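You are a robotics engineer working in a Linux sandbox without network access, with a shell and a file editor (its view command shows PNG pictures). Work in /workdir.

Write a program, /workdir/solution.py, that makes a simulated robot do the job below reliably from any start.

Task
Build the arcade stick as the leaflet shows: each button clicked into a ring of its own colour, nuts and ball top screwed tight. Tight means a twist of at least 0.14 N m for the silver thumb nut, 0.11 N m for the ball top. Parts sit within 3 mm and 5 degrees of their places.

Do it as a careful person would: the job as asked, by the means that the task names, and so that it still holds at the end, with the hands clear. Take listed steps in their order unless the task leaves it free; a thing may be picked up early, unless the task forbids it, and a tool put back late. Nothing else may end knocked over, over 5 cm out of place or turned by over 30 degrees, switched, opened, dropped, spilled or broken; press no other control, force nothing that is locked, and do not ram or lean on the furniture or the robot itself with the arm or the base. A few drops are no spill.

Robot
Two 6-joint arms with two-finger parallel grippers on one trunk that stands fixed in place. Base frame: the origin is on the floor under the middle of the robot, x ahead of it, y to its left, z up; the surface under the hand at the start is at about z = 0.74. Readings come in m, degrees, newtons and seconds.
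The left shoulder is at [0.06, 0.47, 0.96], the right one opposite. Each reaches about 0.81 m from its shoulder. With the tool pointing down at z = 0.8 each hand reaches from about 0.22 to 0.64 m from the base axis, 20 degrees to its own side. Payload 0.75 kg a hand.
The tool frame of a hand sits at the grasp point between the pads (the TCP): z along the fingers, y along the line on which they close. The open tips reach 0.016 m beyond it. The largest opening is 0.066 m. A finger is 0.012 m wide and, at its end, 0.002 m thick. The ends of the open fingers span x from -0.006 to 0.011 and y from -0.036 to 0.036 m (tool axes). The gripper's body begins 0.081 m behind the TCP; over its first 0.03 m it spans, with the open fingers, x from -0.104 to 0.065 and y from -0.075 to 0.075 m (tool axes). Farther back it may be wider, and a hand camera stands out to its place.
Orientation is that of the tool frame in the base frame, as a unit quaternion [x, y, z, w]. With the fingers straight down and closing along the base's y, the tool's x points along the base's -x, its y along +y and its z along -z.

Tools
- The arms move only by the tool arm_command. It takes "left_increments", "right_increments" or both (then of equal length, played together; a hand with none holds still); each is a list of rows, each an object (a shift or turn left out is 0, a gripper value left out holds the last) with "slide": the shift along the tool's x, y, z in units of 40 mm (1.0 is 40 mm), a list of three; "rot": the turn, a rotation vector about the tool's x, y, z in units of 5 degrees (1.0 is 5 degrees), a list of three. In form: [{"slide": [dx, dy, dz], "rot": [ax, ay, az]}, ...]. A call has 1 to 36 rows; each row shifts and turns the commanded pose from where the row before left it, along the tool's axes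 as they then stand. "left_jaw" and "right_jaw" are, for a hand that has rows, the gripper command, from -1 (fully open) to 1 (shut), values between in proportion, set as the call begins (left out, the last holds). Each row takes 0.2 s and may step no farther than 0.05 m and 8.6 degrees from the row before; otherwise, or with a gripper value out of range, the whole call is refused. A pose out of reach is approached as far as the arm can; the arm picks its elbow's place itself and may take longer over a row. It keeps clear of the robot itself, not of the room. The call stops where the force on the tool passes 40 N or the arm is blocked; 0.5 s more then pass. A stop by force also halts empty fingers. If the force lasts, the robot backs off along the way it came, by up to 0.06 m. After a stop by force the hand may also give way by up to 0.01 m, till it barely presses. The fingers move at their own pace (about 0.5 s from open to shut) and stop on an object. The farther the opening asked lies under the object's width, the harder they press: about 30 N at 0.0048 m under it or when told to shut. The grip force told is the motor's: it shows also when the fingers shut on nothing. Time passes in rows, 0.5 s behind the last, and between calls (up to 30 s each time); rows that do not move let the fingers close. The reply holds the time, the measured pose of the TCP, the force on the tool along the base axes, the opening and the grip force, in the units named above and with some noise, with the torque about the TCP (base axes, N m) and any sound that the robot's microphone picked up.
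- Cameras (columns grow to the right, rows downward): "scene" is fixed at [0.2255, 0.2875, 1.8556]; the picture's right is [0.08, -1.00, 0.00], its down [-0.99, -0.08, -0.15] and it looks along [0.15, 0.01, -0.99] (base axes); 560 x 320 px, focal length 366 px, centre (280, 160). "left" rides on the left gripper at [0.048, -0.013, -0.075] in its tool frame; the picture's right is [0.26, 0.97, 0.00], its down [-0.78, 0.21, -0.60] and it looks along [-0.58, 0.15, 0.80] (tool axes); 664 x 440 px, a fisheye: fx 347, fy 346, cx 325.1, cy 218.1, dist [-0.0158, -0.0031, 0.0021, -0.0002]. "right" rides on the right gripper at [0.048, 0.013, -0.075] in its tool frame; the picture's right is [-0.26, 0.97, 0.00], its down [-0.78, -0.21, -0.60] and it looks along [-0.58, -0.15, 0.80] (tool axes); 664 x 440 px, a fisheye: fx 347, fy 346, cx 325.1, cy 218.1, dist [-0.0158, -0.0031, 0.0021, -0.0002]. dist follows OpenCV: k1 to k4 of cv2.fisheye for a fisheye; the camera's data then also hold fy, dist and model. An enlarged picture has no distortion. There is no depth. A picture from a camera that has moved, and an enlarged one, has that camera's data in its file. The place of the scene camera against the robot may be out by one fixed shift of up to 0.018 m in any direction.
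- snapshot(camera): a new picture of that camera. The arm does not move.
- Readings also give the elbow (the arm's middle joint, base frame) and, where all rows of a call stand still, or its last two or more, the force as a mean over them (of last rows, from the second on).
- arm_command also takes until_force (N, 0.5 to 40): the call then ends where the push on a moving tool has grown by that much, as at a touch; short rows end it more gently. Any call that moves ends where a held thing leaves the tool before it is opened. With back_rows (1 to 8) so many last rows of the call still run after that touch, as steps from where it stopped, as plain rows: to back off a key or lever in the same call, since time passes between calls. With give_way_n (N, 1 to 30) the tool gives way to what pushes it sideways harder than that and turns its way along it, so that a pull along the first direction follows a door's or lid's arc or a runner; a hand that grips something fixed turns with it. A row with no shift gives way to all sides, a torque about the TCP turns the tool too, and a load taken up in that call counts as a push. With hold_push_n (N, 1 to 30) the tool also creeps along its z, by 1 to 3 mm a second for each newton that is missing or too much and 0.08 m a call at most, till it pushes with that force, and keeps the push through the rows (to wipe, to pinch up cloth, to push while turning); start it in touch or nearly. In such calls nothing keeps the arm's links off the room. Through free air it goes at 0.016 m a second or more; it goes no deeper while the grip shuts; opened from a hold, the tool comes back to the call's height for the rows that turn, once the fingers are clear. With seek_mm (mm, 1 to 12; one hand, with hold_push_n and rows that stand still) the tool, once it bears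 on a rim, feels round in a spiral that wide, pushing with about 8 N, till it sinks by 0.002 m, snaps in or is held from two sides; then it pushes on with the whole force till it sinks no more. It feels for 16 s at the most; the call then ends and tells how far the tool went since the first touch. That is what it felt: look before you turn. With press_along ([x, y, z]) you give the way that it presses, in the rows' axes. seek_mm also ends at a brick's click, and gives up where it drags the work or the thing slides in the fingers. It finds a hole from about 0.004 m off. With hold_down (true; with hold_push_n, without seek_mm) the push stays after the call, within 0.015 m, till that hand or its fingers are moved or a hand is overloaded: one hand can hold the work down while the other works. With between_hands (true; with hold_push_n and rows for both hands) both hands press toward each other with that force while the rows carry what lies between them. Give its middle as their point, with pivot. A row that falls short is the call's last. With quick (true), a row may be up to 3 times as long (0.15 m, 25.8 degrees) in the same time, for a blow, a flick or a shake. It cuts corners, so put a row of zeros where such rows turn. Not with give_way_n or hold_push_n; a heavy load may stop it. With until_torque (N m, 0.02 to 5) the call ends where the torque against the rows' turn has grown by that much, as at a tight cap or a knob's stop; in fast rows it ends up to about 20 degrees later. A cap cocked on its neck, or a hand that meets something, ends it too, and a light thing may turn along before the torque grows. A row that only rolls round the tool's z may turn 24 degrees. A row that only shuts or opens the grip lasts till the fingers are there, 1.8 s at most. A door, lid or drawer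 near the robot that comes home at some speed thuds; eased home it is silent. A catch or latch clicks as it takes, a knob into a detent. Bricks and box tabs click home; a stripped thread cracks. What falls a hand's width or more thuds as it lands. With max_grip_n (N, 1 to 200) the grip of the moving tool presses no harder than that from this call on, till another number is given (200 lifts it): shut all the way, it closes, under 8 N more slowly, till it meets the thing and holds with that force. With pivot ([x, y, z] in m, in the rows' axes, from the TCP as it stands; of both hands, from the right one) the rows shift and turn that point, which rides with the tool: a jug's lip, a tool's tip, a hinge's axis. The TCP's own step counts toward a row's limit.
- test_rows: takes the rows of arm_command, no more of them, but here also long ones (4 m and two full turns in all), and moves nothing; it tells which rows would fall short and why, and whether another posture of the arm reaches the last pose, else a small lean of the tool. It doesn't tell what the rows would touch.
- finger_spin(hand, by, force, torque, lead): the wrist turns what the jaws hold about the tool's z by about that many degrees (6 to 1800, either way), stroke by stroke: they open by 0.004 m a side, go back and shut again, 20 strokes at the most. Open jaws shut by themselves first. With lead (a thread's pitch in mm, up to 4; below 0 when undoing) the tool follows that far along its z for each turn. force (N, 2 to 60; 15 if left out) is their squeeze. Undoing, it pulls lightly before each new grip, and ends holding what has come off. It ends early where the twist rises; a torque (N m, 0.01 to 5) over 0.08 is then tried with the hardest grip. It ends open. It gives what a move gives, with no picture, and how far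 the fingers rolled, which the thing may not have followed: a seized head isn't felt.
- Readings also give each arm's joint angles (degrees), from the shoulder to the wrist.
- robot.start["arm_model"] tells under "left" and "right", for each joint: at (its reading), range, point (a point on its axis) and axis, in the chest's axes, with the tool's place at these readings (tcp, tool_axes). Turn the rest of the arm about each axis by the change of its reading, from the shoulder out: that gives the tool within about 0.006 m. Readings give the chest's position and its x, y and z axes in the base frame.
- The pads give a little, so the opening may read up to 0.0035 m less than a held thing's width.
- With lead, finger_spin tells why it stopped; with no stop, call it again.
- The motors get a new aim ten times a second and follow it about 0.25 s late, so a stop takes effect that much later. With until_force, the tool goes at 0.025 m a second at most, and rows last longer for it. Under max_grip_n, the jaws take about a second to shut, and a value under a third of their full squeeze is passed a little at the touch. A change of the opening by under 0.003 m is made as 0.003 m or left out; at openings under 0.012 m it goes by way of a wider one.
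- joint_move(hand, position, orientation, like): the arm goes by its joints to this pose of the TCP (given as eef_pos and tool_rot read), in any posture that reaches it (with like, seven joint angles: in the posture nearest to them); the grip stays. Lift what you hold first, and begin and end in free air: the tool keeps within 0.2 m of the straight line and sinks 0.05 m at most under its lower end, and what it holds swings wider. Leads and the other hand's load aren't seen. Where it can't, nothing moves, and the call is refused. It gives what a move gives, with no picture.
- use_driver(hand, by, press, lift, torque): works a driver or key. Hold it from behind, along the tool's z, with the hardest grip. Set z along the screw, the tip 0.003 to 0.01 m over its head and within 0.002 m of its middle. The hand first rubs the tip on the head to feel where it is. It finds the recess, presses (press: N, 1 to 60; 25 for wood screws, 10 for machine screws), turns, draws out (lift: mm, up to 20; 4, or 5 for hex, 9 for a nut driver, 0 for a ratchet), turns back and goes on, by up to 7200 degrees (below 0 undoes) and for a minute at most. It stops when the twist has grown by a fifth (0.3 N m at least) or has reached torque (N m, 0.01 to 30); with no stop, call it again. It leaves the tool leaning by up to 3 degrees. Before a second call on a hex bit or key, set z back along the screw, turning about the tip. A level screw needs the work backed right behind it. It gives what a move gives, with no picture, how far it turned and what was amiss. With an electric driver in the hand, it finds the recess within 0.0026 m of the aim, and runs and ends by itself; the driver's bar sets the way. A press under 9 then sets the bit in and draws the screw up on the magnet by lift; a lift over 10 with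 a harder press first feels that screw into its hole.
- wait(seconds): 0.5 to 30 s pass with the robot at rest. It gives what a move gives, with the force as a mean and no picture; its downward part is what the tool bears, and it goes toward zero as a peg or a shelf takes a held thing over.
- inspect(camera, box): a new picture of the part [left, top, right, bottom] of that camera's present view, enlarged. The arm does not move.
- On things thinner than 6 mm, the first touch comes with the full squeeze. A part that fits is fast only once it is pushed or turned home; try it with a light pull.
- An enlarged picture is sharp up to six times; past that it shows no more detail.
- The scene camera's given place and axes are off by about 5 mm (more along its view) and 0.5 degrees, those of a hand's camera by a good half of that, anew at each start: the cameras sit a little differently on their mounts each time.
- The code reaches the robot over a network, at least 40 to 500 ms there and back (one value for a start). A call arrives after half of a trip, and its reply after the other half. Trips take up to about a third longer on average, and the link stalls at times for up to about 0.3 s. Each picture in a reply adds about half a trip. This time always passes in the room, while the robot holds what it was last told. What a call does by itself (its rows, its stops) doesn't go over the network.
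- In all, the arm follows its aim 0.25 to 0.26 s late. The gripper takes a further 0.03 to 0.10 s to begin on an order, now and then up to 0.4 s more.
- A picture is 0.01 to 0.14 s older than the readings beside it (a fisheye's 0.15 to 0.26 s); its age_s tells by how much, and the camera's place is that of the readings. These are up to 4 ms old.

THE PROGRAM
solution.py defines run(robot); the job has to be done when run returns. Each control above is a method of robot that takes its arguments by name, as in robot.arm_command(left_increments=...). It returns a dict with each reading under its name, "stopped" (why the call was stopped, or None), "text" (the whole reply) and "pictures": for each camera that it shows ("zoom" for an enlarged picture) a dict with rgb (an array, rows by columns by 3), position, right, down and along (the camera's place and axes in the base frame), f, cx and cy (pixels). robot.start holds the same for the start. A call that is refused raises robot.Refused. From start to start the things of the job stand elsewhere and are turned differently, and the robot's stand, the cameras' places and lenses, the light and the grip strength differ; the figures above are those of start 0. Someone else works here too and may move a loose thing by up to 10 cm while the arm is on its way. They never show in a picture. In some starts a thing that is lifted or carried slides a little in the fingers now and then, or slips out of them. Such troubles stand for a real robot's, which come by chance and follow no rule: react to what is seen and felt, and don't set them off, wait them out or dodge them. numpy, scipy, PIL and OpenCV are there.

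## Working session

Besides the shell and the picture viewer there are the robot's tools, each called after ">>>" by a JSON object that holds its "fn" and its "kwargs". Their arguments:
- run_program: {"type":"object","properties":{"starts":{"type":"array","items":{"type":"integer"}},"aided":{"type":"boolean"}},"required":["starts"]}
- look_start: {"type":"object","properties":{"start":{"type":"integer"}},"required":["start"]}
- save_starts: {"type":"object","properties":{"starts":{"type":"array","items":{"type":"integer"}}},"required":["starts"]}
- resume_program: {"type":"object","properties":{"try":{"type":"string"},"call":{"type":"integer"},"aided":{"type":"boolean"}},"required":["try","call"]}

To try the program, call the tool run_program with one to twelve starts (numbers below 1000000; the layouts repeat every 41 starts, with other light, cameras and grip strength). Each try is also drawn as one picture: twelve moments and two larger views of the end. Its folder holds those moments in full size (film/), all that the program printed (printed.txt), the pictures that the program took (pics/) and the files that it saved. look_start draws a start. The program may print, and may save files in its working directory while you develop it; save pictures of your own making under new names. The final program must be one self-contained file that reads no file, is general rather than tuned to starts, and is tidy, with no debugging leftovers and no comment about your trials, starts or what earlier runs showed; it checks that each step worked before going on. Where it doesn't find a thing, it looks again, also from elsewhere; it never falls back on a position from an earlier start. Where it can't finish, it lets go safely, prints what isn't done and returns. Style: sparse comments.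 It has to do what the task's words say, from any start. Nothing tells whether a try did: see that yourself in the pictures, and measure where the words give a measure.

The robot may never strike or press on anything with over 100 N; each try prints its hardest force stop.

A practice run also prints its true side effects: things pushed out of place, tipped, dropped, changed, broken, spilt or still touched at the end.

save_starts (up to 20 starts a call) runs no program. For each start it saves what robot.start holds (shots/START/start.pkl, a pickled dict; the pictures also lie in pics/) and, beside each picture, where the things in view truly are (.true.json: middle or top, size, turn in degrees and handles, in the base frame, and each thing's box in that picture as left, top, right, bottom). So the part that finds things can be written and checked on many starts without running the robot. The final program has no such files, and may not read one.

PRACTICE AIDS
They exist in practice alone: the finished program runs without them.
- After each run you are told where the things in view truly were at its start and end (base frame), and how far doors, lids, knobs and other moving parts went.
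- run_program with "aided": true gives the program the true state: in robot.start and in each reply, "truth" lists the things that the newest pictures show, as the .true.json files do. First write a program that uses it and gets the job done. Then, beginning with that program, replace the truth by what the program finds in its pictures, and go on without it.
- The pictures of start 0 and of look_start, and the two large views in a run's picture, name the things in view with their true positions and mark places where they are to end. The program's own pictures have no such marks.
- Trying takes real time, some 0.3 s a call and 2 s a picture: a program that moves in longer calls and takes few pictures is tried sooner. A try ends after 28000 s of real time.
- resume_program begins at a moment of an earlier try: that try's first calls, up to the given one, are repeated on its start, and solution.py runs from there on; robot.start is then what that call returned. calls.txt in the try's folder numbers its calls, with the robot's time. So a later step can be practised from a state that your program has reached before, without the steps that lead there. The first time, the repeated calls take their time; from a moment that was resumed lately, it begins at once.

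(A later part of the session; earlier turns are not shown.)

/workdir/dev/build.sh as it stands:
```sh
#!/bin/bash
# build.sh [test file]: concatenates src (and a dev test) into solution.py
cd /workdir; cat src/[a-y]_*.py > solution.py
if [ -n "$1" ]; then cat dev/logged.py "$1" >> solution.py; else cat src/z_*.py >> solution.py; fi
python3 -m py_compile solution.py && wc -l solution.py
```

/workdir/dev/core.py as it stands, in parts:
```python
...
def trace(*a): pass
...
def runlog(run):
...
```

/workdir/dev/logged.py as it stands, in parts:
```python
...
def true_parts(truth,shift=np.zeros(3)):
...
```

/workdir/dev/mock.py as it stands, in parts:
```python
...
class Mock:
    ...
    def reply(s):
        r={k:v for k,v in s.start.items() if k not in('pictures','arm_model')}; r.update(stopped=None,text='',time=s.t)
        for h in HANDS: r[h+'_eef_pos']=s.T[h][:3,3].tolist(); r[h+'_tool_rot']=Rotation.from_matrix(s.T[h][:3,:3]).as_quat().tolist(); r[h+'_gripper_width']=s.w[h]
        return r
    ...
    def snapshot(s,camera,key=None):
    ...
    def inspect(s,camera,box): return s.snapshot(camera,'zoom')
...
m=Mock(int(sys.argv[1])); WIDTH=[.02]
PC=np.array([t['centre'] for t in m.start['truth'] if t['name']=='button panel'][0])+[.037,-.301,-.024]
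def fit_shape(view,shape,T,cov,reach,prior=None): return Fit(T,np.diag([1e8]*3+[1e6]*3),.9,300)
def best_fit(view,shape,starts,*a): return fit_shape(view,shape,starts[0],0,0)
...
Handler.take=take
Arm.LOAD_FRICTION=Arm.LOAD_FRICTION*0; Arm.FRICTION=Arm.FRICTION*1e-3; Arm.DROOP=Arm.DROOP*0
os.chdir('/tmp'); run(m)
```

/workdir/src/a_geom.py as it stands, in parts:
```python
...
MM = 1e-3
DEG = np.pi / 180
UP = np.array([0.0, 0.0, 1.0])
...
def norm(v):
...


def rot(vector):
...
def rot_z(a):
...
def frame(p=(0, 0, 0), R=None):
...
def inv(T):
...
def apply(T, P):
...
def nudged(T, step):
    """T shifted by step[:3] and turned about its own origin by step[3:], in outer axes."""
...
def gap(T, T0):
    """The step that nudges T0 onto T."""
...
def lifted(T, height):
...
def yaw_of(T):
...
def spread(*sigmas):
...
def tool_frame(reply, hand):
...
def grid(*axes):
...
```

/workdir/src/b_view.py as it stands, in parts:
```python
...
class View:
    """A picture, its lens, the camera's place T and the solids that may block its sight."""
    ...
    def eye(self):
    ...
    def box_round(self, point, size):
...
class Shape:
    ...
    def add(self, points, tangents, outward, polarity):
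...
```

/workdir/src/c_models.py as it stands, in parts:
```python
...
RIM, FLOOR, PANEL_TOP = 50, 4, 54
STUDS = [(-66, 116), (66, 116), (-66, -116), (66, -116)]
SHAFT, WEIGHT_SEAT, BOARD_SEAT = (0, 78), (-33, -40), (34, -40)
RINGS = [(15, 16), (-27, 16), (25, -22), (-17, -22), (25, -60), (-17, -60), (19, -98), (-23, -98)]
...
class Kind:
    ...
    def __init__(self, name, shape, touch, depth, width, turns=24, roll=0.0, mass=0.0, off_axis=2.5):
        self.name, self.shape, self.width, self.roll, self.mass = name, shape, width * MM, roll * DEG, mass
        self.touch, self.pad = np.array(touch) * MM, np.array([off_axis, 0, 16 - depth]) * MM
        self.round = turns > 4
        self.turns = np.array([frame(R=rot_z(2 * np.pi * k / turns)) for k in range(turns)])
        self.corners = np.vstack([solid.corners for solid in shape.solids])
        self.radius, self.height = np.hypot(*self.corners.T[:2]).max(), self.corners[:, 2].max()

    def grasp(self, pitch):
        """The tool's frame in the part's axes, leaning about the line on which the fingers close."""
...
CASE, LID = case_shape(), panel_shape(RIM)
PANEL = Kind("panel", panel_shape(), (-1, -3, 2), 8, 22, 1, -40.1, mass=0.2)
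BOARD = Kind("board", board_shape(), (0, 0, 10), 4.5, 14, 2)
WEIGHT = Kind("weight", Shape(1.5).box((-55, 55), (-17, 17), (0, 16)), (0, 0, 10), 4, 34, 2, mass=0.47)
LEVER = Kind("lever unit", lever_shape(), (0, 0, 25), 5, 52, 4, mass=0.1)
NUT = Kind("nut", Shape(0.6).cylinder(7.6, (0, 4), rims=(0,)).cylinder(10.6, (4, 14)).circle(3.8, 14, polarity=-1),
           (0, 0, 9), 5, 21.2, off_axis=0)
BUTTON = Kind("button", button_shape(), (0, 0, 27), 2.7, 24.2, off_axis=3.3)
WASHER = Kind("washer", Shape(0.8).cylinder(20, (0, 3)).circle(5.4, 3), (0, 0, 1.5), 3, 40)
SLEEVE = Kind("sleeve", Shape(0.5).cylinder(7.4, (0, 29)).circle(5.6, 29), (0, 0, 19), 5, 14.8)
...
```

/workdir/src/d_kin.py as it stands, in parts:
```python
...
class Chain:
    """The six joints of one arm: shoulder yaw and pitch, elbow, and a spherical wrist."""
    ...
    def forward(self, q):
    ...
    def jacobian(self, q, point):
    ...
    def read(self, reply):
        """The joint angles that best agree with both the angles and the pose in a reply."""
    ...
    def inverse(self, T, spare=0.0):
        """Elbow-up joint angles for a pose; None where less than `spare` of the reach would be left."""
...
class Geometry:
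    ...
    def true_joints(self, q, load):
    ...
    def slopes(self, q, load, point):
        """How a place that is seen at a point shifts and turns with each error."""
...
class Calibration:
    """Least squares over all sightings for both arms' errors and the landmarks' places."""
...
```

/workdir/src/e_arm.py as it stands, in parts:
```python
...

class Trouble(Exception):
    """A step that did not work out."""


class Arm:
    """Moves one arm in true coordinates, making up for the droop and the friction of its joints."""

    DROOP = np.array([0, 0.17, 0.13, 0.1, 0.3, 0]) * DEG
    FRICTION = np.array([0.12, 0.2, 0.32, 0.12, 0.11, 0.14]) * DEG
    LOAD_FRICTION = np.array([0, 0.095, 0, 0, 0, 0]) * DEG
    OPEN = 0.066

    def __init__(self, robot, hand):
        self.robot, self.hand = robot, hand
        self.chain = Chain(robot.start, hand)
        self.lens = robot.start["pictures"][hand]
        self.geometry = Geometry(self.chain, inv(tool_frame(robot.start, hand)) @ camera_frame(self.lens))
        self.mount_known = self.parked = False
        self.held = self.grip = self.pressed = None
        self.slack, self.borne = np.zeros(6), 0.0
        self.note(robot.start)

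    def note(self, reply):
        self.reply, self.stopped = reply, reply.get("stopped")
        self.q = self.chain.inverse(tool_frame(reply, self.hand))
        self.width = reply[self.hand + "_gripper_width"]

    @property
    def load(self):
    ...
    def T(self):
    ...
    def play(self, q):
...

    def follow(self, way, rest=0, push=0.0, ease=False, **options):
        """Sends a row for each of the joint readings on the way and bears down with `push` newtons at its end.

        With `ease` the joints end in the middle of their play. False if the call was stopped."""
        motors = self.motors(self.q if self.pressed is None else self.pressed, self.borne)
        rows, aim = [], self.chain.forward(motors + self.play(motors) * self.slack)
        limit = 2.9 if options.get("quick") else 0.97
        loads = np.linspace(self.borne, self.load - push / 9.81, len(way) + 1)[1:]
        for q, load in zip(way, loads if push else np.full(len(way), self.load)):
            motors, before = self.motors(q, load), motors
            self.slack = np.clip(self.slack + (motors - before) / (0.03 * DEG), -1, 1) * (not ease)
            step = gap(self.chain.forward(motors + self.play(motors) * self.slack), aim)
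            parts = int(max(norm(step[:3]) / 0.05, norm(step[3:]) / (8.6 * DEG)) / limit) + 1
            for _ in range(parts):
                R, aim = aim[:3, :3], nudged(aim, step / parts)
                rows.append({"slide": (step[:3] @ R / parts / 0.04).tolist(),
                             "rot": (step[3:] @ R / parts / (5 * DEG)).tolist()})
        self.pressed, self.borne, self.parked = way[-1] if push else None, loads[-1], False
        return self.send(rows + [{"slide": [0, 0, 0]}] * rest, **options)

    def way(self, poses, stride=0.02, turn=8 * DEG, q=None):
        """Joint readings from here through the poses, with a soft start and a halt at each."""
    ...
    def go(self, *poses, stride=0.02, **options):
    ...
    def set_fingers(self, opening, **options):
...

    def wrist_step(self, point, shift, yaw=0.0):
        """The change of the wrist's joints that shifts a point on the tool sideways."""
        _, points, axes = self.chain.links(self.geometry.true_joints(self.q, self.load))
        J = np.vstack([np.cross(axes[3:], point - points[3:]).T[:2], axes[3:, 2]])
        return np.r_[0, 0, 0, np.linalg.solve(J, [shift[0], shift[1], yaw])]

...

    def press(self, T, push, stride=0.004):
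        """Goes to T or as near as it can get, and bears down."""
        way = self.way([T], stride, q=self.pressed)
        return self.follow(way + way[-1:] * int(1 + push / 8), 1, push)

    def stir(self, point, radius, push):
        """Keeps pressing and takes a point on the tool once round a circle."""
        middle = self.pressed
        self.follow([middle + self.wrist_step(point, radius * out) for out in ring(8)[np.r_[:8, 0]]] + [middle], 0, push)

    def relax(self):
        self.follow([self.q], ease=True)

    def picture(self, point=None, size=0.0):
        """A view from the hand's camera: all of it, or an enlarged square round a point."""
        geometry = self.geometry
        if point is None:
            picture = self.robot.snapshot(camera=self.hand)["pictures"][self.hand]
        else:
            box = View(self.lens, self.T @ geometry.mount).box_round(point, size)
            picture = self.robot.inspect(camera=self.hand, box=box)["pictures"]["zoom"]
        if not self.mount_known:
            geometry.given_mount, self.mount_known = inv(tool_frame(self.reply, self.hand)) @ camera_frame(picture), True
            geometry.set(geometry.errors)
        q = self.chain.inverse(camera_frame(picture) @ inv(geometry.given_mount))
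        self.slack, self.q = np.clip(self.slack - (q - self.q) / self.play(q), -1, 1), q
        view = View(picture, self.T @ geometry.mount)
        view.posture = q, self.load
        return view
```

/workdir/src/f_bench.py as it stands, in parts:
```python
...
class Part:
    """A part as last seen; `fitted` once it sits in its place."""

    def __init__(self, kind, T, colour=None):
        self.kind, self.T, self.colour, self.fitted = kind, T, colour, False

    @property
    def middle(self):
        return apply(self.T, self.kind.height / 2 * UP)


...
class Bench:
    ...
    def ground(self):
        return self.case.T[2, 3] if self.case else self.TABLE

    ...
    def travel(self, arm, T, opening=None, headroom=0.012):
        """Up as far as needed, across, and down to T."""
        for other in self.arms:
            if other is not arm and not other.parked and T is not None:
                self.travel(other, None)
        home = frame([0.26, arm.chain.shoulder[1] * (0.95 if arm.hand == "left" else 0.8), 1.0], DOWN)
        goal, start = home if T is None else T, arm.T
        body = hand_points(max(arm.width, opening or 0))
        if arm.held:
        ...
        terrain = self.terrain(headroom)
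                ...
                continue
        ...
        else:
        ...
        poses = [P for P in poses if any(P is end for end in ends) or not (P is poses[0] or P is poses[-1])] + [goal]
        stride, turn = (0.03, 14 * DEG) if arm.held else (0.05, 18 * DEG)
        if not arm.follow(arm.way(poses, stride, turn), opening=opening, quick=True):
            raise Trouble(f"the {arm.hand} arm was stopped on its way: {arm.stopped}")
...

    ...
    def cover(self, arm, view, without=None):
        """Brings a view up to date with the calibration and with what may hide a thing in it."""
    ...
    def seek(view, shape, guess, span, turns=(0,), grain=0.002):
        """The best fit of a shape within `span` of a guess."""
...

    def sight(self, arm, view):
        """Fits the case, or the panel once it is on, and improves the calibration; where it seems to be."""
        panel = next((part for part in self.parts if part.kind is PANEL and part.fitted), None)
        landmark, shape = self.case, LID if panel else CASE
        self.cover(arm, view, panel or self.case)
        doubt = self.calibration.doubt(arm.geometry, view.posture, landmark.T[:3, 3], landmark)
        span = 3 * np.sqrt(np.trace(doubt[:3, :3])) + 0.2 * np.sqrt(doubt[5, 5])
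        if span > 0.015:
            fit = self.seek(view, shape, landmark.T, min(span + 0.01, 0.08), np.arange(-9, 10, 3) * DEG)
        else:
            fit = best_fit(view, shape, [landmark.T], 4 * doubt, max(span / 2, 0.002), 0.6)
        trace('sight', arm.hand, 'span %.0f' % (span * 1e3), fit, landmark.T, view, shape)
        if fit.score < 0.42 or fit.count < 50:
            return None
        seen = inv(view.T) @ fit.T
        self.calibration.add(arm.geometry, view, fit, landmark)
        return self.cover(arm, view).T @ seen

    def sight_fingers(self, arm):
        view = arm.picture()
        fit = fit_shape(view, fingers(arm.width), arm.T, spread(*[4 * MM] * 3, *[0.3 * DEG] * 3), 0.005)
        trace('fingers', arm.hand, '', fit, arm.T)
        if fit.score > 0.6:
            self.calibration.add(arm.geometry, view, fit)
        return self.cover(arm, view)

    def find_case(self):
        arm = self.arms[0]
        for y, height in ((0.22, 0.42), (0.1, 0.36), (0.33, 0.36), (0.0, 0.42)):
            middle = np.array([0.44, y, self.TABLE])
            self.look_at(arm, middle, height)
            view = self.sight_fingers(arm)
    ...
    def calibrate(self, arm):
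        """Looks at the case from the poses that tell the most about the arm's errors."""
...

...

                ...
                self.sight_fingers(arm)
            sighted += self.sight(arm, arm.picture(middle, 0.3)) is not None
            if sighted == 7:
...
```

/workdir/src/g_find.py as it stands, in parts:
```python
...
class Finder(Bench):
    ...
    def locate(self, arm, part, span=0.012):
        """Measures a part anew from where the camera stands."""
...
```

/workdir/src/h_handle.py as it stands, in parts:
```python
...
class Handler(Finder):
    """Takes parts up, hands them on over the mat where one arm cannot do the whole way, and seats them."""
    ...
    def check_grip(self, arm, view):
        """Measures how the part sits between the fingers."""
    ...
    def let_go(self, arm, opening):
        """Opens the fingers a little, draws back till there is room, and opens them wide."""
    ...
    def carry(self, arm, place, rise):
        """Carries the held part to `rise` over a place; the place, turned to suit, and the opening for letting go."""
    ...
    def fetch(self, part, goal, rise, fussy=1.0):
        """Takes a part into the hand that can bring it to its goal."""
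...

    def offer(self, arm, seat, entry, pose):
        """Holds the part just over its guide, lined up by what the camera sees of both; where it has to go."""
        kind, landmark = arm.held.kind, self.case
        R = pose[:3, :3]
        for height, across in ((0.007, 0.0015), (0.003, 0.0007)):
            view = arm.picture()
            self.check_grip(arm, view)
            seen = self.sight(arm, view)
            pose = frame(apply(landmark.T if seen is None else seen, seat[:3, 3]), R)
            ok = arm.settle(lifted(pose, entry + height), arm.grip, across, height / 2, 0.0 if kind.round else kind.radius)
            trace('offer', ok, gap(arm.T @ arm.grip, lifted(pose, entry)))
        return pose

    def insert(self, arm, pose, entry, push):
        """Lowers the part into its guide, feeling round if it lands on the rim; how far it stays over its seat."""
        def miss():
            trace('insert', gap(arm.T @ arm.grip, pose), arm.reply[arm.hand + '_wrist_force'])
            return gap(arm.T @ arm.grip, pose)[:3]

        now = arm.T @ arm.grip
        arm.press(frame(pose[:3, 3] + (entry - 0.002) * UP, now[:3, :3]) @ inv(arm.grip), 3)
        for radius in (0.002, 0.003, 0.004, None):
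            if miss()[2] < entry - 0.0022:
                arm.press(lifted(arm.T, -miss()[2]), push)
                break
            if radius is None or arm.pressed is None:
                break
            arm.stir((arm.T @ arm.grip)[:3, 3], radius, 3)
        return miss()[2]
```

```bash
cd /workdir
python3 - <<'E'
def sub(f,a,b,n=1):
    s=open(f).read(); assert a in s,(f,a); open(f,'w').write(s.replace(a,b,n))
def cut(f,a,b,new):
    s=open(f).read(); i=s.index(a); j=s.index(b,i) if b else len(s); open(f,'w').write(s[:i]+new+s[j:])
f='src/e_arm.py'
sub(f,"np.array([0.12, 0.2, 0.32, 0.12, 0.11, 0.14])","np.array([0.1, 0.06, 0.3, 0.11, 0.1, 0.12])")
sub(f,"np.array([0, 0.095, 0, 0, 0, 0])","np.array([0, 0.08, 0, 0, 0, 0])")
sub(f,"self.mount_known = self.parked = False","self.parked = False")
sub(f,'''        self.q = self.chain.inverse(tool_frame(reply, self.hand))
        self.width = reply[self.hand + "_gripper_width"]
''','''        self.q = self.chain.read(reply)
        self.width = reply[self.hand + "_gripper_width"]
        self.lift = reply[self.hand + "_wrist_force"][2]
        self.twist = -float(tool_frame(reply, self.hand)[:3, 2] @ reply[self.hand + "_ft_torque"])
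        self.heard = reply.get("heard") or ""
''')
sub(f,'''rest=0, push=0.0, ease=False, **options):
        """Sends a row for each of the joint readings on the way and bears down with `push` newtons at its end.

        With `ease` the joints end in the middle of their play. False if the call was stopped."""''','''rest=0, push=None, ease=False, **options):
        """Sends a row for each of the joint readings on the way; False if the call was stopped.

        With a `push` in newtons the way's end stays the aim, reached or not, and the hand bears down that much
        more. With `ease` the joints end in the middle of their play."""''')
sub(f,"self.load - push / 9.81, len(way) + 1)[1:]\n        for q, load in zip(way, loads if push else np.full(len(way), self.load)):",
      "self.load - (push or 0) / 9.81, len(way) + 1)[1:]\n        for q, load in zip(way, loads if push else np.full(len(way), self.load)):")
sub(f,"way[-1] if push else None, loads[-1], False","None if push is None else way[-1], loads[-1], False")
cut(f,"    def wrist_step(","    def press(",'''    def slopes(self, point):
        """How a point on the tool shifts and how the tool turns about the vertical with each joint."""
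        return self.chain.jacobian(self.geometry.true_joints(self.q, self.load), point)[[0, 1, 2, 5]]

    def fine_step(self, point, miss):
        """The change of the shoulder's pitch and of the wrist that makes up for a small miss."""
        step, joints = np.zeros(6), [1, 3, 4, 5]
        step[joints] = np.linalg.solve(self.slopes(point)[:, joints], miss[[0, 1, 2, 5]])
        return step * (np.abs(step) > 0.08 * DEG)

    def settle(self, T, ride, across, along, radius=0.0):
        """Brings a frame that rides with the tool to T; the last bit is left to the joints that stick least."""
        for _ in range(6):
            now = self.T @ ride
            miss = gap(T, now)
            if abs(miss[2]) > 0.008 or norm(miss[:2]) > 0.004 or norm(miss[3:5]) * max(radius, 0.07) > 0.002:
                self.go(T @ inv(ride), stride=0.012)
            elif abs(miss[2]) > along:
                self.follow([self.q + self.fine_step(now[:3, 3], miss)])
            elif norm(miss[:2]) + abs(miss[5]) * radius > across:
                self.follow([self.q + 0.85 * self.fine_step(now[:3, 3], miss * [1, 1, 0, 0, 0, 1]) * WRIST])
            else:
                return True
        return False

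    def line_up(self, T, ride, across, radius):
        """Sets the wrist so that the shoulder alone can lower a frame to T; by how much it will miss."""
        for left in range(4, -1, -1):
            now = self.T @ ride
            miss, drop = gap(T, now), self.slopes(now[:3, 3])[:, 1]
            rest = miss[[0, 1, 2, 5]] - drop * miss[2] / drop[2]
            if not left or norm(rest[:2]) + abs(rest[3]) * radius < across:
                return -rest[:2]
            self.follow([self.q + 0.85 * self.fine_step(now[:3, 3], miss) * WRIST])

    def dip(self, depth, push=None):
        """Lowers the aim by the shoulder alone."""
        start = self.q if self.pressed is None else self.pressed
        step = np.eye(6)[1] * depth / -self.slopes(self.T[:3, 3])[2, 1]
        return self.follow([start + step / 2, start + step], 0, push)

''')
cut(f,"    def stir(","    def relax(","")
cut(f,"        geometry = self.geometry\n        if point is None:",None,'''        camera = self.T @ self.geometry.mount
        if point is None:
            view = View(self.robot.snapshot(camera=self.hand)["pictures"][self.hand], camera)
        else:
            box = View(self.lens, camera).box_round(point, size)
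            view = View(self.robot.inspect(camera=self.hand, box=box)["pictures"]["zoom"], camera)
        view.T = camera @ frame(R=self.lens_axes(view))
        view.posture = self.q, self.load
        return view
''')
sub(f,"        view.T = camera @ frame(R=self.lens_axes(view))\n","")
sub(f,"class Trouble(Exception):","WRIST = np.array([0, 0, 0, 1, 1, 1])\n\n\nclass Trouble(Exception):")

f='src/f_bench.py'
sub(f,'''    """A part as last seen; `fitted` once it sits in its place."""

    def __init__(self, kind, T, colour=None):
        self.kind, self.T, self.colour, self.fitted = kind, T, colour, False
''','''    """A part as last seen; once it is built in, `seat` is its place in the case's axes."""

    def __init__(self, kind, T, colour=None):
        self.kind, self.T, self.colour, self.seat = kind, T, colour, None
''')
sub(f,"return self.case.T[2, 3] if self.case else self.TABLE","return self.case.T[2, 3] - 0.002 if self.case else self.TABLE")
sub(f,'''        stride, turn = (0.03, 14 * DEG) if arm.held else (0.05, 18 * DEG)
        if not arm.follow(arm.way(poses, stride, turn), opening=opening, quick=True):''','''        heavy = arm.load > 0.15
        stride, turn = (0.02, 8 * DEG) if heavy else (0.03, 14 * DEG) if arm.held else (0.05, 18 * DEG)
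        if not arm.follow(arm.way(poses, stride, turn), 1, opening=opening, quick=not heavy):''')
cut(f,"    def sight(self","    def sight_fingers",'''    def sight(self, arm, view):
        """Fits the case in a view and improves the calibration by it."""
        self.cover(arm, view, self.case)
        doubt = self.calibration.doubt(arm.geometry, view.posture, self.case.T[:3, 3], self.case)
        span = 3 * np.sqrt(np.trace(doubt[:3, :3])) + 0.2 * np.sqrt(doubt[5, 5])
        if span > 0.015:
            fit = self.seek(view, CASE, self.case.T, min(span + 0.01, 0.08), np.arange(-9, 10, 3) * DEG)
        else:
            fit = best_fit(view, CASE, [self.case.T], 4 * doubt, max(span / 2, 0.002), 0.6)
        trace('sight', arm.hand, 'span %.0f' % (span * 1e3), fit, self.case.T, view, CASE)
        good = fit.score > 0.42 and fit.count > 200
        if good:
            self.calibration.add(arm.geometry, view, fit, self.case)
        return good

    def track_case(self, arm, view, T, doubt):
        """Where a near view shows the case, given where it is expected, and the doubt that is left."""
        panel = next((part for part in self.parts if part.kind is PANEL and part.seat is not None), None)
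        shape = LID if panel else CASE
        fit = best_fit(self.cover(arm, view, panel or self.case), shape, [T], doubt, 0.004, 0.55)
        if fit.count > 60 and fit.score < 0.42:
            fit = max(fit, self.seek(view, shape, T, 0.015, np.arange(-4, 5, 2) * DEG), key=lambda fit: fit.score)
        trace('track', arm.hand, '', fit, T, view, shape)
        if fit.count < 60 or fit.score < 0.42:
            return T, doubt
        self.case.T = frame([*fit.T[:2, 3], self.case.T[2, 3]], rot_z(yaw_of(fit.T)))
        for part in self.parts:
            part.T = part.T if part.seat is None else self.case.T @ part.seat
        return fit.T, np.linalg.inv(np.linalg.inv(doubt) + fit.information) + 2 * Calibration.FLOOR

''')
sub(f,"sighted += self.sight(arm, arm.picture(middle, 0.3)) is not None","sighted += self.sight(arm, arm.picture(middle, 0.3))")

f='src/h_handle.py'
cut(f,"    def offer(",None,'''    def offer(self, arm, seat, entry, pose):
        """Lowers the part to just over its guide, steered by what the camera sees of both; where it has to go."""
        case, doubt = self.case.T, spread(1.5 * MM, 1.5 * MM, 1.2 * MM, 0.2 * DEG, 0.2 * DEG, 0.4 * DEG)
        turn = inv(case @ seat)[:3, :3] @ pose[:3, :3]
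        for height in (0.014, 0.006, None):
            view = arm.picture()
            self.check_grip(arm, view)
            case, doubt = self.track_case(arm, view, case, doubt)
            pose = case @ seat @ frame(R=turn)
            if height and (arm.T @ arm.grip)[2, 3] > pose[2, 3] + entry + height + 0.003:
                arm.go(lifted(pose, entry + height) @ inv(arm.grip), stride=0.012)
        if not arm.settle(lifted(pose, entry + 0.006), arm.grip, 0.004, 0.0035, arm.held.kind.reach):
            raise Trouble(f"the {arm.held.kind.name} could not be lined up")
        return pose

    def sink(self, arm, pose, level, free):
        """Lowers the part, down to a level by the shoulder alone, till it bears on something; its height then."""
        aim = None
        for _ in range(14):
            height = (arm.T @ arm.grip)[2, 3] - pose[2, 3]
            trace('   sink', gap(arm.T @ arm.grip, pose), arm.lift - free)
            if arm.pressed is not None and arm.lift - free > 4.5 or arm.stopped or height < -0.004:
                break
            if aim is None and height > level - 0.0025:
                arm.dip(height - level + 0.0035, 0)
            else:
                aim = (height if aim is None else aim) - np.clip(height + 0.002, 0.003, 0.006)
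                arm.follow(arm.way([lifted(pose, aim) @ inv(arm.grip)], 0.004, q=arm.pressed), 0, 0)
        return height

    def insert(self, arm, pose, entry, catch, home):
        """Taps round the likeliest spots till the part goes into its guide and sinks to less than `home` over its seat."""
        spots = grid(*[np.arange(-4.5, 4.6, 0.3) * MM] * 2)
        apart = np.linalg.norm(spots[:, None] - spots, axis=-1)
        prior = np.exp(-0.5 * (np.linalg.norm(spots, axis=1) / 0.0008) ** 2) + 0.03 * (np.linalg.norm(spots, axis=1) < 0.003)
        belief, level, centre, free = prior, entry, np.zeros(2), arm.lift
        for _ in range(16):
            aim = centre + spots[np.argmax(1 / (1 + (apart / catch) ** 4) @ belief)]
            target = nudged(pose, np.r_[aim, 0, 0, 0, 0])
            landing = aim + arm.line_up(lifted(target, level), arm.grip, 0.45 * catch, arm.held.kind.reach)
            trace('tap', aim * 1e3, landing * 1e3)
            height = self.sink(arm, target, level, free)
            if height < home:
                return target
            if height < level - 0.004:
                belief, centre, catch = prior, aim, 0.0008
            else:
                belief = belief * (1 - 0.9 / (1 + (np.linalg.norm(centre + spots - landing, axis=1) / catch) ** 4))
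            level = height + 0.0005
            for _ in range(4):
                height = (arm.T @ arm.grip)[2, 3] - pose[2, 3]
                if height < level + 0.0015:
                    arm.pressed is None or arm.dip((arm.chain.forward(arm.pressed) - arm.chain.forward(arm.q))[2, 3] * 0, 0) if False else None
                    arm.rise(level + 0.004 - height)
        raise Trouble(f"the {arm.held.kind.name} did not go in")
''')
sub(f,'''                    arm.pressed is None or arm.dip((arm.chain.forward(arm.pressed) - arm.chain.forward(arm.q))[2, 3] * 0, 0) if False else None
''','')
f='src/e_arm.py'
cut(f,"    def dip(","    def press(",'''    def shoulder_step(self, height):
        return np.eye(6)[1] * height / self.slopes(self.T[:3, 3])[2, 1]

    def dip(self, depth):
        """Lowers the aim by the shoulder alone."""
        start, step = self.q if self.pressed is None else self.pressed, self.shoulder_step(-depth)
        return self.follow([start + step / 2, start + step], 0, 0)

    def rise(self, height):
        """Stops pressing and lifts the tool by the shoulder alone."""
        start = self.q if self.pressed is None else np.where(np.arange(6) == 1, self.q, self.pressed)
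        return self.follow([start + self.shoulder_step(height)])

''')
sub('src/h_handle.py',"arm.dip(height - level + 0.0035, 0)","arm.dip(height - level + 0.0035)")
f='src/c_models.py'
sub(f,'''self.corners[:, 2].max()
''','''self.corners[:, 2].max()
        self.reach = 0.0 if self.round else 0.7 * self.radius
''')
E
cat > dev/t_1.py <<'E'
def test(robot):
    b=Handler(robot); L,R=b.arms
    b.find_case(); b.calibrate(L)
    PP=np.array([t['centre'] for t in robot.start['truth'] if t['name']=='button panel'][0]); PC=PP+[.035,-.300,0]; PC[2]=.750
    shift=b.case.T[:3,3]-PC; trace('case',gap(b.case.T,frame(PC)))
    b.parts=true_parts(robot.start['truth'],shift)
    b.calibrate(R); trace('case',gap(b.case.T,frame(PC))); shift=b.case.T[:3,3]-PC
    def refresh():
        robot.snapshot(camera='scene'); fitted=[p for p in b.parts if p.seat is not None]
        b.parts=fitted+[p for p in true_parts(robot.truth,shift) if abs(apply(inv(b.case.T),p.middle)[:2]/[.08,.13]).max()>1]
    def get(kind,seat,entry,rise,catch,home,colour=None,fussy=1):
        for k in range(3):
            try:
                refresh(); goal=b.case.T@seat
                part=min((p for p in b.parts if p.kind is kind and p.seat is None and p.tilt<5 and p.colour==colour),key=lambda p:norm(p.middle-goal[:3,3]))
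                arm=b.fetch(part,goal,rise*MM,fussy); break
            except Trouble as e:
                trace('trouble',e)
                if L.held or R.held or k==2: raise
        pose,opening=b.carry(arm,goal,rise*MM)
        pose=b.offer(arm,seat,entry*MM,pose)
        pose=b.insert(arm,pose,entry*MM,catch*MM,home*MM)
        if kind is BUTTON:
            arm.press(pose@inv(arm.grip),22); trace('pressed',gap(arm.T@arm.grip,pose),arm.lift)
        return arm,part,pose,opening,seat
    def done(arm,part,pose,opening,seat):
        b.let_go(arm,opening)
        try: b.locate(arm,part)
        except Trouble as e: trace('trouble',e)
        trace('placed',gap(part.T,pose)); part.T=pose; part.seat=seat
    at=lambda xy,z,yaw=0:frame(np.array([*xy,z])*MM,rot_z(yaw*DEG))
    for kind,seat,*a in((BOARD,at(BOARD_SEAT,7.7,90),7.3,55,1.1,3.5),(WEIGHT,at(WEIGHT_SEAT,FLOOR,90),6,58,1.6,2.8),(LEVER,at(SHAFT,FLOOR),12,58,1.8,5),(PANEL,at((0,0),RIM),16,58,1.1,5)):
        done(*get(kind,seat,*a))
    def roll(arm,angle,**k):
        n=int(abs(angle)/(22*DEG))+1
        return arm.follow([arm.q+np.eye(6)[5]*arm.chain.side*angle*(i+1)/n for i in range(n)],quick=True,**k)
    def spin(arm,pose,mode):
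        total=0; tight=0
        for stroke in range(12):
            room=160*DEG-arm.chain.side*arm.q[5]
            if mode:
                q=arm.q[5]; roll(arm,room,until_torque=.06); total+=abs(arm.q[5]-q); trace('stroke',total/DEG,arm.twist,arm.lift,gap(arm.T@arm.grip,pose))
                if arm.stopped:
                    for k in range(8):
                        arm.pressed=arm.q if arm.pressed is None else arm.pressed; arm.follow([arm.pressed+np.eye(6)[5]*arm.chain.side*3*DEG],push=0); trace('  step',arm.q[5]/DEG,arm.twist)
                        if arm.twist>.25: break
                    return
            else:
                while 160*DEG-arm.chain.side*arm.q[5]>8*DEG:
                    step=(4 if tight else 12 if stroke>3 else 60)*DEG; q=arm.q[5]; start=arm.q if arm.pressed is None else arm.pressed
                    step=min(step,160*DEG-arm.chain.side*arm.q[5]); n=int(step/(22*DEG))+1
                    arm.follow([start+np.eye(6)[5]*arm.chain.side*step*(i+1)/n for i in range(n)],push=0,quick=True); total+=abs(arm.q[5]-q)
                    if abs(arm.twist)>.07 or tight: tight+=1; trace('  turn',total/DEG,arm.twist,(arm.pressed[5]-arm.q[5])/DEG)
                    if tight>22 or arm.heard: return
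                trace('stroke',total/DEG,arm.twist,arm.lift,gap(arm.T@arm.grip,pose))
            arm.relax(); arm.set_fingers(.033); roll(arm,-160*DEG-arm.chain.side*arm.q[5])
            arm.settle(frame(pose[:3,3]+(.005-.006)*UP,arm.T[:3,:3]),frame([0,0,.016]),.0012,.0018); arm.set_fingers(0); 
    for xy,mode in((STUDS[0],0),(STUDS[2],1)):
        x=get(NUT,at(xy,PANEL_TOP+6),6,20,1.6,3,fussy=3)
        spin(x[0],x[2],mode); done(*x[:4],at(xy,PANEL_TOP))
    for k,colour in((0,'red'),):
        done(*get(BUTTON,at(RINGS[k],PANEL_TOP-20.4),20.4,34,2.5,10,colour))
    done(*get(WASHER,at(SHAFT,PANEL_TOP+5),38,51,1.8,3))
    done(*get(SLEEVE,at(SHAFT,PANEL_TOP+3),40,54,1.8,4))
    b.travel(L,None); robot.snapshot(camera='scene')
E
sed -i 's/^Arm.LOAD_FRICTION=/Handler.sink=lambda s,arm,pose,level,free:(arm.go(pose@inv(arm.grip)),0.)[1]\nArm.LOAD_FRICTION=/' dev/mock.py
python3 - <<'E'
s=open('/workdir/dev/mock.py').read()
s=s.replace("r[h+'_gripper_width']=s.w[h]","r[h+'_gripper_width']=s.w[h]; r[h+'_joint angles']=np.insert(Chain(s.start,h).inverse(s.T[h])/DEG,2,0)").replace("[.037,-.301,-.024]","[.035,-.3,-.022]")
open('/workdir/dev/mock.py','w').write(s)
E
dev/build.sh dev/t_1.py && python3 dev/mock.py 1 2>&1 | tail -5 | cut -c1-150; grep -E "route|trouble|Trouble" /tmp/log.txt | tail -3| cut -c1-150
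```

```text
1504 solution.py
  File "solution.py", line 822, in send
  File "solution.py", line 1418, in call
ValueError: The truth value of an array with more than one element is ambiguous. Use a.any() or a.all()

real 0 s, sim 3 s
```

```bash
cd /workdir && sed -i 's|/DEG,2,0)$|/DEG,2,0).tolist()|' dev/mock.py && python3 dev/mock.py 1 2>&1 | tail -5 | cut -c1-150; grep -E "route|trouble|Trouble" /tmp/log.txt | tail -3| cut -c1-150
```

```text
real 8 s, sim 654 s
 508  585s route button left 0 [0.4525 0.3427 0.7861] 3.646e-07
 530  608s route washer left -10 [0.4373 0.4047 0.8115] 2.01
 551  629s route sleeve left -20 [0.4373 0.4047 0.8095] 3.85
```

>>> {"fn": "run_program", "kwargs": {"starts": [1,7], "aided": true}}

```text
start 1: the program ran to its end; ended at 121 s after 78 calls; force stops 0; side effects: as weight is still touched; as weight does not stay where it was left; picture: runs/015_start1/film.png
truly, at the start (base frame, m): steel weight middle [0.589, 0.216, 0.756], turned -124.0 degrees; encoder board middle [0.612, 0.398, 0.755], turned -1.0 degrees; lever unit middle [0.551, 0.694, 0.794], turned 77.0 degrees; button panel middle [0.405, 0.628, 0.772], turned -90.0 degrees; dust washer middle [0.57, 0.128, 0.761], turned 90.0 degrees; shaft sleeve middle [0.563, 0.057, 0.762], turned 54.0 degrees; silver thumb nut middle [0.327, 0.172, 0.755], turned -27.0 degrees; silver thumb nut middle [0.518, 0.084, 0.755], turned -25.0 degrees; silver thumb nut middle [0.581, -0.092, 0.755], turned 155.0 degrees; silver thumb nut middle [0.525, -0.007, 0.755], turned -79.0 degrees; red arcade button middle [0.436, 0.081, 0.763], turned 102.0 degrees; red arcade button middle [0.338, -0.05, 0.763], turned -18.0 degrees; yellow arcade button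 middle [0.356, -0.143, 0.756], turned -11.0 degrees; yellow arcade button middle [0.465, 0.024, 0.763], turned 84.0 degrees; green arcade button middle [0.59, 0.014, 0.763], turned -5.0 degrees; green arcade button middle [0.276, 0.068, 0.756], turned -93.0 degrees
truly, at the end (base frame, m): steel weight middle [0.575, 0.224, 0.764], turned -124.0 degrees; encoder board middle [0.474, 0.289, 0.765], turned -91.0 degrees; lever unit middle [0.551, 0.694, 0.794], turned 77.0 degrees; button panel middle [0.405, 0.628, 0.772], turned -90.0 degrees; dust washer middle [0.57, 0.128, 0.761], turned 90.0 degrees; shaft sleeve middle [0.563, 0.057, 0.762], turned 54.0 degrees; silver thumb nut middle [0.327, 0.172, 0.755], turned -27.0 degrees; silver thumb nut middle [0.518, 0.084, 0.755], turned -25.0 degrees; silver thumb nut middle [0.581, -0.092, 0.755], turned 155.0 degrees; silver thumb nut middle [0.525, -0.007, 0.755], turned -79.0 degrees; red arcade button middle [0.436, 0.081, 0.763], turned 102.0 degrees; red arcade button middle [0.338, -0.05, 0.763], turned -18.0 degrees; yellow arcade button middle [0.356, -0.143, 0.756], turned -11.0 degrees; yellow arcade button middle [0.465, 0.024, 0.763], turned 84.0 degrees; green arcade button middle [0.59, 0.014, 0.763], turned -5.0 degrees; green arcade button middle [0.276, 0.068, 0.756], turned -93.0 degrees
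^^^^^^^^^^^^^^^^^^^^^^^^^^
  File "solution.py", line 1027, in travel
    raise Trouble(f"the {arm.hand} arm was stopped on its way: {arm.stopped}")
<run_path>.Trouble: the left arm was stopped on its way: stopped in row 5 (left hand): the arm was blocked; the commanded pose is now the measured one

real 134 s, sim 120 s

start 7: the program ran to its end; ended at 473 s after 387 calls; force stops 0; side effects: as washer is still touched; picture: runs/015_start7/film.png
truly, at the start (base frame, m): steel weight middle [0.556, 0.243, 0.756], turned -109.0 degrees; encoder board middle [0.556, 0.408, 0.755], turned 32.0 degrees; lever unit middle [0.485, 0.566, 0.794], turned 64.0 degrees; button panel middle [0.355, 0.528, 0.772], turned -90.0 degrees; dust washer middle [0.52, 0.028, 0.761], turned 90.0 degrees; shaft sleeve middle [0.473, -0.162, 0.762], turned 146.0 degrees; silver thumb nut middle [0.261, 0.224, 0.755], turned 28.0 degrees; silver thumb nut middle [0.411, -0.024, 0.755], turned 118.0 degrees; silver thumb nut middle [0.533, -0.194, 0.755], turned -146.0 degrees; silver thumb nut middle [0.451, -0.114, 0.755], turned 20.0 degrees; red arcade button middle [0.365, -0.027, 0.763], turned 90.0 degrees; red arcade button middle [0.295, -0.092, 0.763], turned 90.0 degrees; yellow arcade button middle [0.298, -0.243, 0.756], turned 34.0 degrees; yellow arcade button middle [0.419, -0.191, 0.763], turned -154.0 degrees; green arcade button middle [0.258, -0.163, 0.763], turned -170.0 degrees; green arcade button middle [0.455, 0.036, 0.763], turned -55.0 degrees
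truly, at the end (base frame, m): encoder board middle [0.42, 0.188, 0.765], turned -91.0 degrees; lever unit middle [0.388, 0.308, 0.8], turned -1.0 degrees; button panel middle [0.387, 0.229, 0.802], turned -91.0 degrees; dust washer middle [0.51, 0.04, 0.778], turned 82.0 degrees; shaft sleeve middle [0.472, -0.162, 0.762], turned 146.0 degrees; silver thumb nut middle [0.323, 0.347, 0.813], turned 46.0 degrees; silver thumb nut middle [0.319, 0.115, 0.814], turned -38.0 degrees; silver thumb nut middle [0.532, -0.194, 0.755], turned -146.0 degrees; silver thumb nut middle [0.45, -0.114, 0.755], turned 20.0 degrees; red arcade button middle [0.403, 0.244, 0.8], turned 50.0 degrees; red arcade button middle [0.294, -0.092, 0.763], turned 90.0 degrees; yellow arcade button middle [0.298, -0.243, 0.756], turned 34.0 degrees; yellow arcade button middle [0.418, -0.191, 0.763], turned -154.0 degrees; green arcade button middle [0.257, -0.163, 0.763], turned -170.0 degrees; green arcade button middle [0.454, 0.036, 0.763], turned -55.0 degrees; blue arcade button middle [0.382, -0.106, 0.763], turned 171.0 degrees
^^^^^^^^^^^^^^^^^^^^^^^^^^
  File "solution.py", line 1027, in travel
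    raise Trouble(f"the {arm.hand} arm was stopped on its way: {arm.stopped}")
<run_path>.Trouble: the left arm was stopped on its way: stopped in row 5 (left hand): the arm was blocked; the commanded pose is now the measured one

real 863 s, sim 473 s
```

```bash
cd /workdir && grep -vE "sight|fingers|rough|grip|route|width" runs/015_start7/log.txt | sed 's/  */ /g' | cut -c1-84 | awk '$3=="sink"{z=z" "$6"/"$NF; next} {if(z!="")print "    sink"z; z=""; print}' | cut -c1-150 | head -130
```

```text
 4 4s case 0.82/1004 [-42.7 19.9 -1.9 2.5 -1.4 0.1] pic4
 20 28s case [-6.9 -5.4 -1.2 0. 0. -0.7]
 37 54s case [-2.8 1.7 -2.6 0. 0. 0.3]
 41 60s locate board 0.58/697 [-1. 0.8 1.1 -0. -0.1 0.4] pic41
 45 64s grasp [-0.6 -0.3 -0.7 -0.3 0.3 -0. ] opening 0.026
 50 71s track left 0.77/192 [ 0.1 -0. -0.3 0. -0.1 0. ] pic50
 52 73s track left 0.72/141 [ 0.1 -0.1 0.3 0.1 -0.1 0. ] pic52
 54 74s track left 0.71/117 [-0. -0.1 -0.1 -0. 0.1 0. ] pic54
 58 78s tap [-0. -0.] [1.1641 0.3281]
    sink -0.8/-0.2 0.4/-0.1 0.6/0.7 -0.3/2.1 -0.5/7.8
 67 88s locate board 0.52/697 [ 0.1 -0. 0.4 -0.2 0.4 0.3] pic67
 67 88s placed [ 0.5 -0.6 0.7 -0.1 0.1 0.3]
 70 92s locate weight 0.69/201 [ 0.2 -0.4 -2.3 -0.3 0.2 -0.1] pic70
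 73 95s grasp [ 0.6 -0.2 0.7 -0. 0.2 0. ] opening 0.046
 79 108s track left 0.57/324 [-0.2 0.4 -0.3 0. 0. -0.2] pic79
 81 110s track left 0.52/300 [-0.1 -0.2 0. -0. -0. 0. ] pic81
 83 111s track left 0.61/240 [-0. -0.2 -0.2 0.1 -0.1 -0. ] pic83
 87 115s tap [-0. -0.] [-0.2579 0.4036]
    sink -1.3/-1.9 4.4/-0.3 3.4/0 0.2/3.9 -0.7/5.1
 96 125s locate weight 0.55/202 [ 0.3 0.9 -0.2 0.8 -0.2 0.7] pic96
 96 125s placed [ 1. 0.2 -1.6 0.6 -0.3 0.3]
 99 130s locate lever unit 0.49/548 [-1.6 0.6 -0.1 -0. -0.2 -0.1] pic99
 102 134s grasp [ 0. -0.4 -0.6 0. -0.1 0.3] opening 0.064
 107 142s track left 0.52/487 [ 0.2 0.2 -0.3 0.1 0. 0.1] pic107
 109 145s track left 0.51/493 [ 0.2 -0.1 0.2 0. 0. 0. ] pic109
 111 147s track left 0.51/485 [ 0.1 0.1 -0.1 0. 0. 0. ] pic111
 112 149s tap [-0. -0.] [ 0.5246 -0.1562]
    sink -1.7/0.8 9.9/2 8.4/0.8 0./0.5 0./6.6
 121 159s locate lever unit 0.48/482 [ 0. -0.1 0.1 -0.1 0.3 -0. ] pic121
 121 159s placed [ 0.3 -0. -0. -0.2 -0.2 -0.2]
 124 163s locate panel 0.69/598 [-1.1 0.2 0.8 -0. -0. 0.2] pic124
 127 167s grasp [-0.1 0.5 0. 0.1 -0.1 0.4] opening 0.034
 132 176s track left 0.00/0 [0. 0. 0. 0. 0. 0.] pic132
 134 178s track left 0.00/0 [0. 0. 0. 0. 0. 0.] pic134
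 136 179s track left 0.00/0 [0. 0. 0. 0. 0. 0.] pic136
 140 183s tap [-0. -0.] [ 0.3089 -0.2818]
    sink -1.2/-1.6 14.1/1.1 13.5/0.1 8.9/0 3.2/-1 -1./8.2
 150 194s locate panel 0.66/592 [-0.6 0.3 0.3 -0. -0. -0. ] pic150
 150 194s placed [-0.6 -0.8 0.7 -0. -0. -0. ]
 153 196s locate nut 0.46/240 [-0.9 -0.8 2.7 -0. -0.1 -0. ] pic153
 159 203s grasp [-0.3 0.3 0.4 -0.4 0.1 -0.1] opening 0.0332
 164 209s track left 0.66/132 [-0.6 -0.8 0.5 -0. -0.1 0.1] pic164
 165 209s track left 0.66/134 [ 0.1 -0.1 -0. -0. -0.1 -0. ] pic165
 167 211s track left 0.64/135 [ 0.2 -0.3 0. -0. -0. 0. ] pic167
 171 214s tap [-0. -0.] [-0.1998 0.4414]
    sink -0.5/-0.7 4.6/-0.6 2.6/0.5 1.7/11
 177 220s stroke 156.4 0.001704 -6.1 [ 1.6 0.5 1.5 4.2 -3.7 -155.8]
 188 236s stroke 476.8 0.04469 0.5 [ 0.8 0.4 -6. 4.4 -4.3 -155.1]
 198 250s stroke 797.2 0.0608 0.1 [ 0.6 0.5 -6.4 4.4 -4.2 -155.8]
 208 264s stroke 1118 0.01392 0.1 [ 1. 0.4 -6.6 4.6 -4.2 -155.6]
 231 286s turn 1333 0.1004 -0.7268
 232 287s turn 1337 -0.01249 -0.5052
 233 288s turn 1341 0.05956 -0.8176
 234 288s turn 1345 0.02508 -0.5183
 235 289s turn 1349 0.01585 -0.7116
 236 290s turn 1353 0.05634 -0.8097
 237 291s turn 1357 0.001417 -0.7944
 238 292s turn 1361 0.03555 -0.5954
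 239 292s turn 1365 0.03307 -0.9214
 240 293s turn 1369 0.05314 -1.02
 241 294s turn 1373 0.00318 -1.011
 242 295s turn 1377 0.03329 -0.9186
 243 296s turn 1381 0.04969 -0.9079
 244 296s turn 1385 0.02192 -0.8198
 245 297s turn 1389 -0.01066 -1.004
 246 298s turn 1393 0.04056 -1.021
 247 299s turn 1397 0.002742 -1.193
 248 299s turn 1401 0.01727 -0.8135
 249 300s turn 1405 0.01654 -0.8025
 250 301s turn 1409 0.04365 -0.9202
 251 302s turn 1413 0.04451 -0.9059
 252 303s turn 1417 0.02855 -0.8112
 253 303s turn 1421 0.01436 -1.019
 258 309s locate nut 0.42/239 [ 1.1 0.8 5. 1.6 3. -0. ] pic258
 258 309s placed [ 1.1 1.2 -1.6 0.5 -0.4 -138.6]
 262 317s locate nut 0.50/240 [-0.4 -1.3 2.9 -0. -0. -0. ] pic262
 272 326s grasp [-0.8 -0.5 -1.9 0. 0.2 0. ] opening 0.0332
 286 348s locate nut 0.51/239 [ 0.5 2.1 2. -0.1 -0. -0. ] pic286
 290 353s grasp [-0.4 0. -1.1 0.1 -0. 0.1] opening 0.0332
 295 359s track left 0.71/582 [-0.8 0.1 0.7 -0. -0. -0. ] pic295
 296 359s track left 0.72/582 [-0. -0. 0. 0. -0. 0.] pic296
 298 361s track left 0.71/570 [-0.3 -0.2 -0.1 0. -0. -0. ] pic298
 299 362s tap [-0. -0.] [ 0.2213 -0.3664]
    sink -2.4/0 2.3/0.2 0.5/14.6
 302 366s stroke 155.5 0.04483 -9.9 [ -0.3 1.9 0.7 2.4 1.6 -155.2]
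 309 379s stroke 473.8 -0.008165 -0.1 [ 0.8 1.2 -6.7 1.5 1.4 -154.3]
 315 391s stroke 793.5 0.06136 0.4 [ -0.5 1.7 -7.4 1.6 1.3 -154.7]
 320 401s > arm_command {'stopped': 'stopped in row 5 (left hand): the torque grew b
 320 401s stroke 867.2 -0.002161 4.3 [-7.9 0.9 -6.7 0.6 0.1 90.9]
 321 401s step 83.8 0.04557
 322 402s step 80.8 0.009822
 323 403s step 77.81 0.06437
 324 404s step 75.01 0.0724
 325 405s step 71.41 0.04091
 326 405s step 68.92 0.06271
 327 406s step 65.8 0.08081
 328 407s step 63.11 0.1126
 333 412s locate nut 0.32/240 [ 4.8 0.5 5.1 -0.1 -0.1 0. ] pic333
 333 412s trouble the nut is not where it was
 333 412s placed [-9. 2.6 -6.6 1.1 0.6 67.7]
 336 415s locate button 0.60/353 [ 1.5 -0.3 -2.4 0.1 -0.1 0. ] pic336
 341 421s grasp [ 0.1 -0. 1.2 0.3 0. -0.1] opening 0.0312
 349 429s locate button 0.59/353 [ 1. 0.5 -1.8 0.2 -0.1 0. ] pic349
 353 434s grasp [ 0.2 -0.9 0.9 -0.1 -0. 0.1] opening 0.0312
 358 442s track left 0.72/444 [-2.1 1.3 0.3 0. -0. -0.9] pic358
 359 442s track left 0.76/443 [ 0.1 -0. 0.1 0. 0. -0.1] pic359
 361 444s track left 0.74/430 [ 0.4 0.1 0.1 -0. -0.1 -0.1] pic361
 363 446s tap [-0. -0.] [-0.5928 0.2593]
    sink -0.9/-1.4 0.1/0.7 16.1/1.4 -0.1/2.3 -0.6/1.9 -1./4.9
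 369 453s pressed [ 2.2 -0.8 -0.8 -0.3 -0.3 0.1] 15.8
 374 459s locate button 0.54/356 [-1. 0.9 1.4 0.1 0.1 -0. ] pic374
 374 459s placed [ 1.2 0.1 0.7 -0.2 -0.1 0.1]
 377 462s locate washer 0.80/282 [ 1.2 0.5 0.7 0. -0.1 0. ] pic377
 383 469s grasp [-0.1 0.3 -0. 0. -0.6 -0.1] opening 0.052
 387 473s > arm_command {'stopped': 'stopped in row 5 (left hand): the arm was block
Traceback (most recent call last):
 File "solution.py", line 1428, in run
 try: test(r)
 ~~~~^^^
 File "solution.py", line 1502, in test
 done(*get(WASHER,at(SHAFT,PANEL_TOP+5),38,51,1.8,3))
 ~~~^^^^^^^^^^^^^^^^^^^^^^^^^^^^^^^^^^^^^^^^^^
 File "solution.py", line 1459, in get
 pose,opening=b.carry(arm,goal,rise*MM)
 ~~~~~~~^^^^^^^^^^^^^^^^^^
 File "solution.py", line 1316, in carry
 File "solution.py", line 1027, in travel
 raise Trouble(f"the {arm.hand} arm was stopped on its way: {arm.stopped}")
<run_path>.Trouble: the left arm was stopped on its way: stopped in row 5 (left hand
```

```bash
cd /workdir
W=200 dev/py <<'E'
np.set_printoptions(precision=1,suppress=True,linewidth=160)
for run in('015_start1','015_start7'):
  L,F,X=runlog(run); st=pickle.load(open(f'/workdir/runs/{run}/start.pkl','rb')); ch=Chain(st,'left')
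  n,k,r,p=L[-1]; j=-2
  while 'left_eef_pos' not in L[j][2]: j-=1
  q0=ch.read(L[j][2]); T=ch.forward(q0); print(run,'from',q0/DEG,T[:3,3]*1e3,'limits',ch.limits[1:3].ravel()/DEG, 'straight',np.degrees(np.arctan2(ch.upper[0],ch.upper[2])))
  for w in k['left_increments'][:7]:
      T=T@frame(np.array(w['slide'])*.04,rot(np.array(w.get('rot',[0,0,0]))*5*DEG)); print('   ',ch.inverse(T)/DEG,T[:3,3]*1e3,'spare %.1f'%(1e3*(norm(ch.upper)+ch.fore-norm(T[:3,3]-ch.hand*T[:3,2]-ch.shoulder))))
  print(' end',ch.read(r)/DEG,np.array(r['left_eef_pos'])*1e3,r['left_wrist_force'],r['time']-L[j][2]['time'])
E
```

```text
015_start1 from [25.2 64.7 38.1 -0.2 79.6 78.6] [585.9 223.1 768.6] limits [-104.   70.    2.  178.] straight 11.217893734061105
    [25.2 64.1 37.9 -0.2 80.4 78.6] [585.9 223.  775.6] spare 16.4
    [25.2 62.7 37.2 -0.2 82.4 78.6] [586.1 223.  793.1] spare 15.5
    [25.2 61.6 36.1 -0.2 84.7 78.6] [586.2 223.  810.6] spare 14.2
    [25.2 60.8 34.4 -0.2 87.2 78.5] [586.3 223.  828.1] spare 12.4
    [25.2 60.2 32.1 -0.2 90.  78.5] [586.4 223.1 845.6] spare 10.1
    [25.2 60.1 31.  -0.1 91.3 78.5] [586.4 223.1 852.6] spare 9.0
    [25.2 60.1 31.  -0.1 91.3 78.5] [586.4 223.1 852.6] spare 9.0
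 end [25.1 64.6 36.8 -0.2 83.9 78.6] [578.2 227.7 776.6] [1.0, 0.2, -4.5] 2.0
015_start7 from [ 50.   64.2  40.  -19.5  62.5  54.9] [513.7  21.5 778.8] limits [-104.   70.    2.  178.] straight 11.22346393796017
    [ 50.   63.3  39.9 -19.3  63.5  54.5] [513.8  21.6 788.9] spare 18.8
    [ 50.   61.3  39.  -19.   66.4  53.5] [514.   21.9 814.2] spare 17.7
    [ 50.   59.7  37.1 -18.6  69.6  52.5] [514.2  22.2 839.5] spare 15.4
    [ 50.   58.8  34.2 -18.3  73.3  51.4] [514.3  22.6 864.8] spare 12.1
    [ 50.   58.6  32.6 -18.1  75.   51. ] [514.4  22.7 875. ] spare 10.6
    [ 50.   58.6  32.6 -18.1  75.   51. ] [514.4  22.7 875. ] spare 10.6
    [ 49.2  54.   42.1 -18.   70.4  48.8] [511.2  35.8 871. ] spare 21.9
 end [ 50.1  63.8  37.1 -18.4  70.8  52. ] [503.9  31.9 794.5] [1.3, -2.1, 0.1] 1.7999999999999545
```

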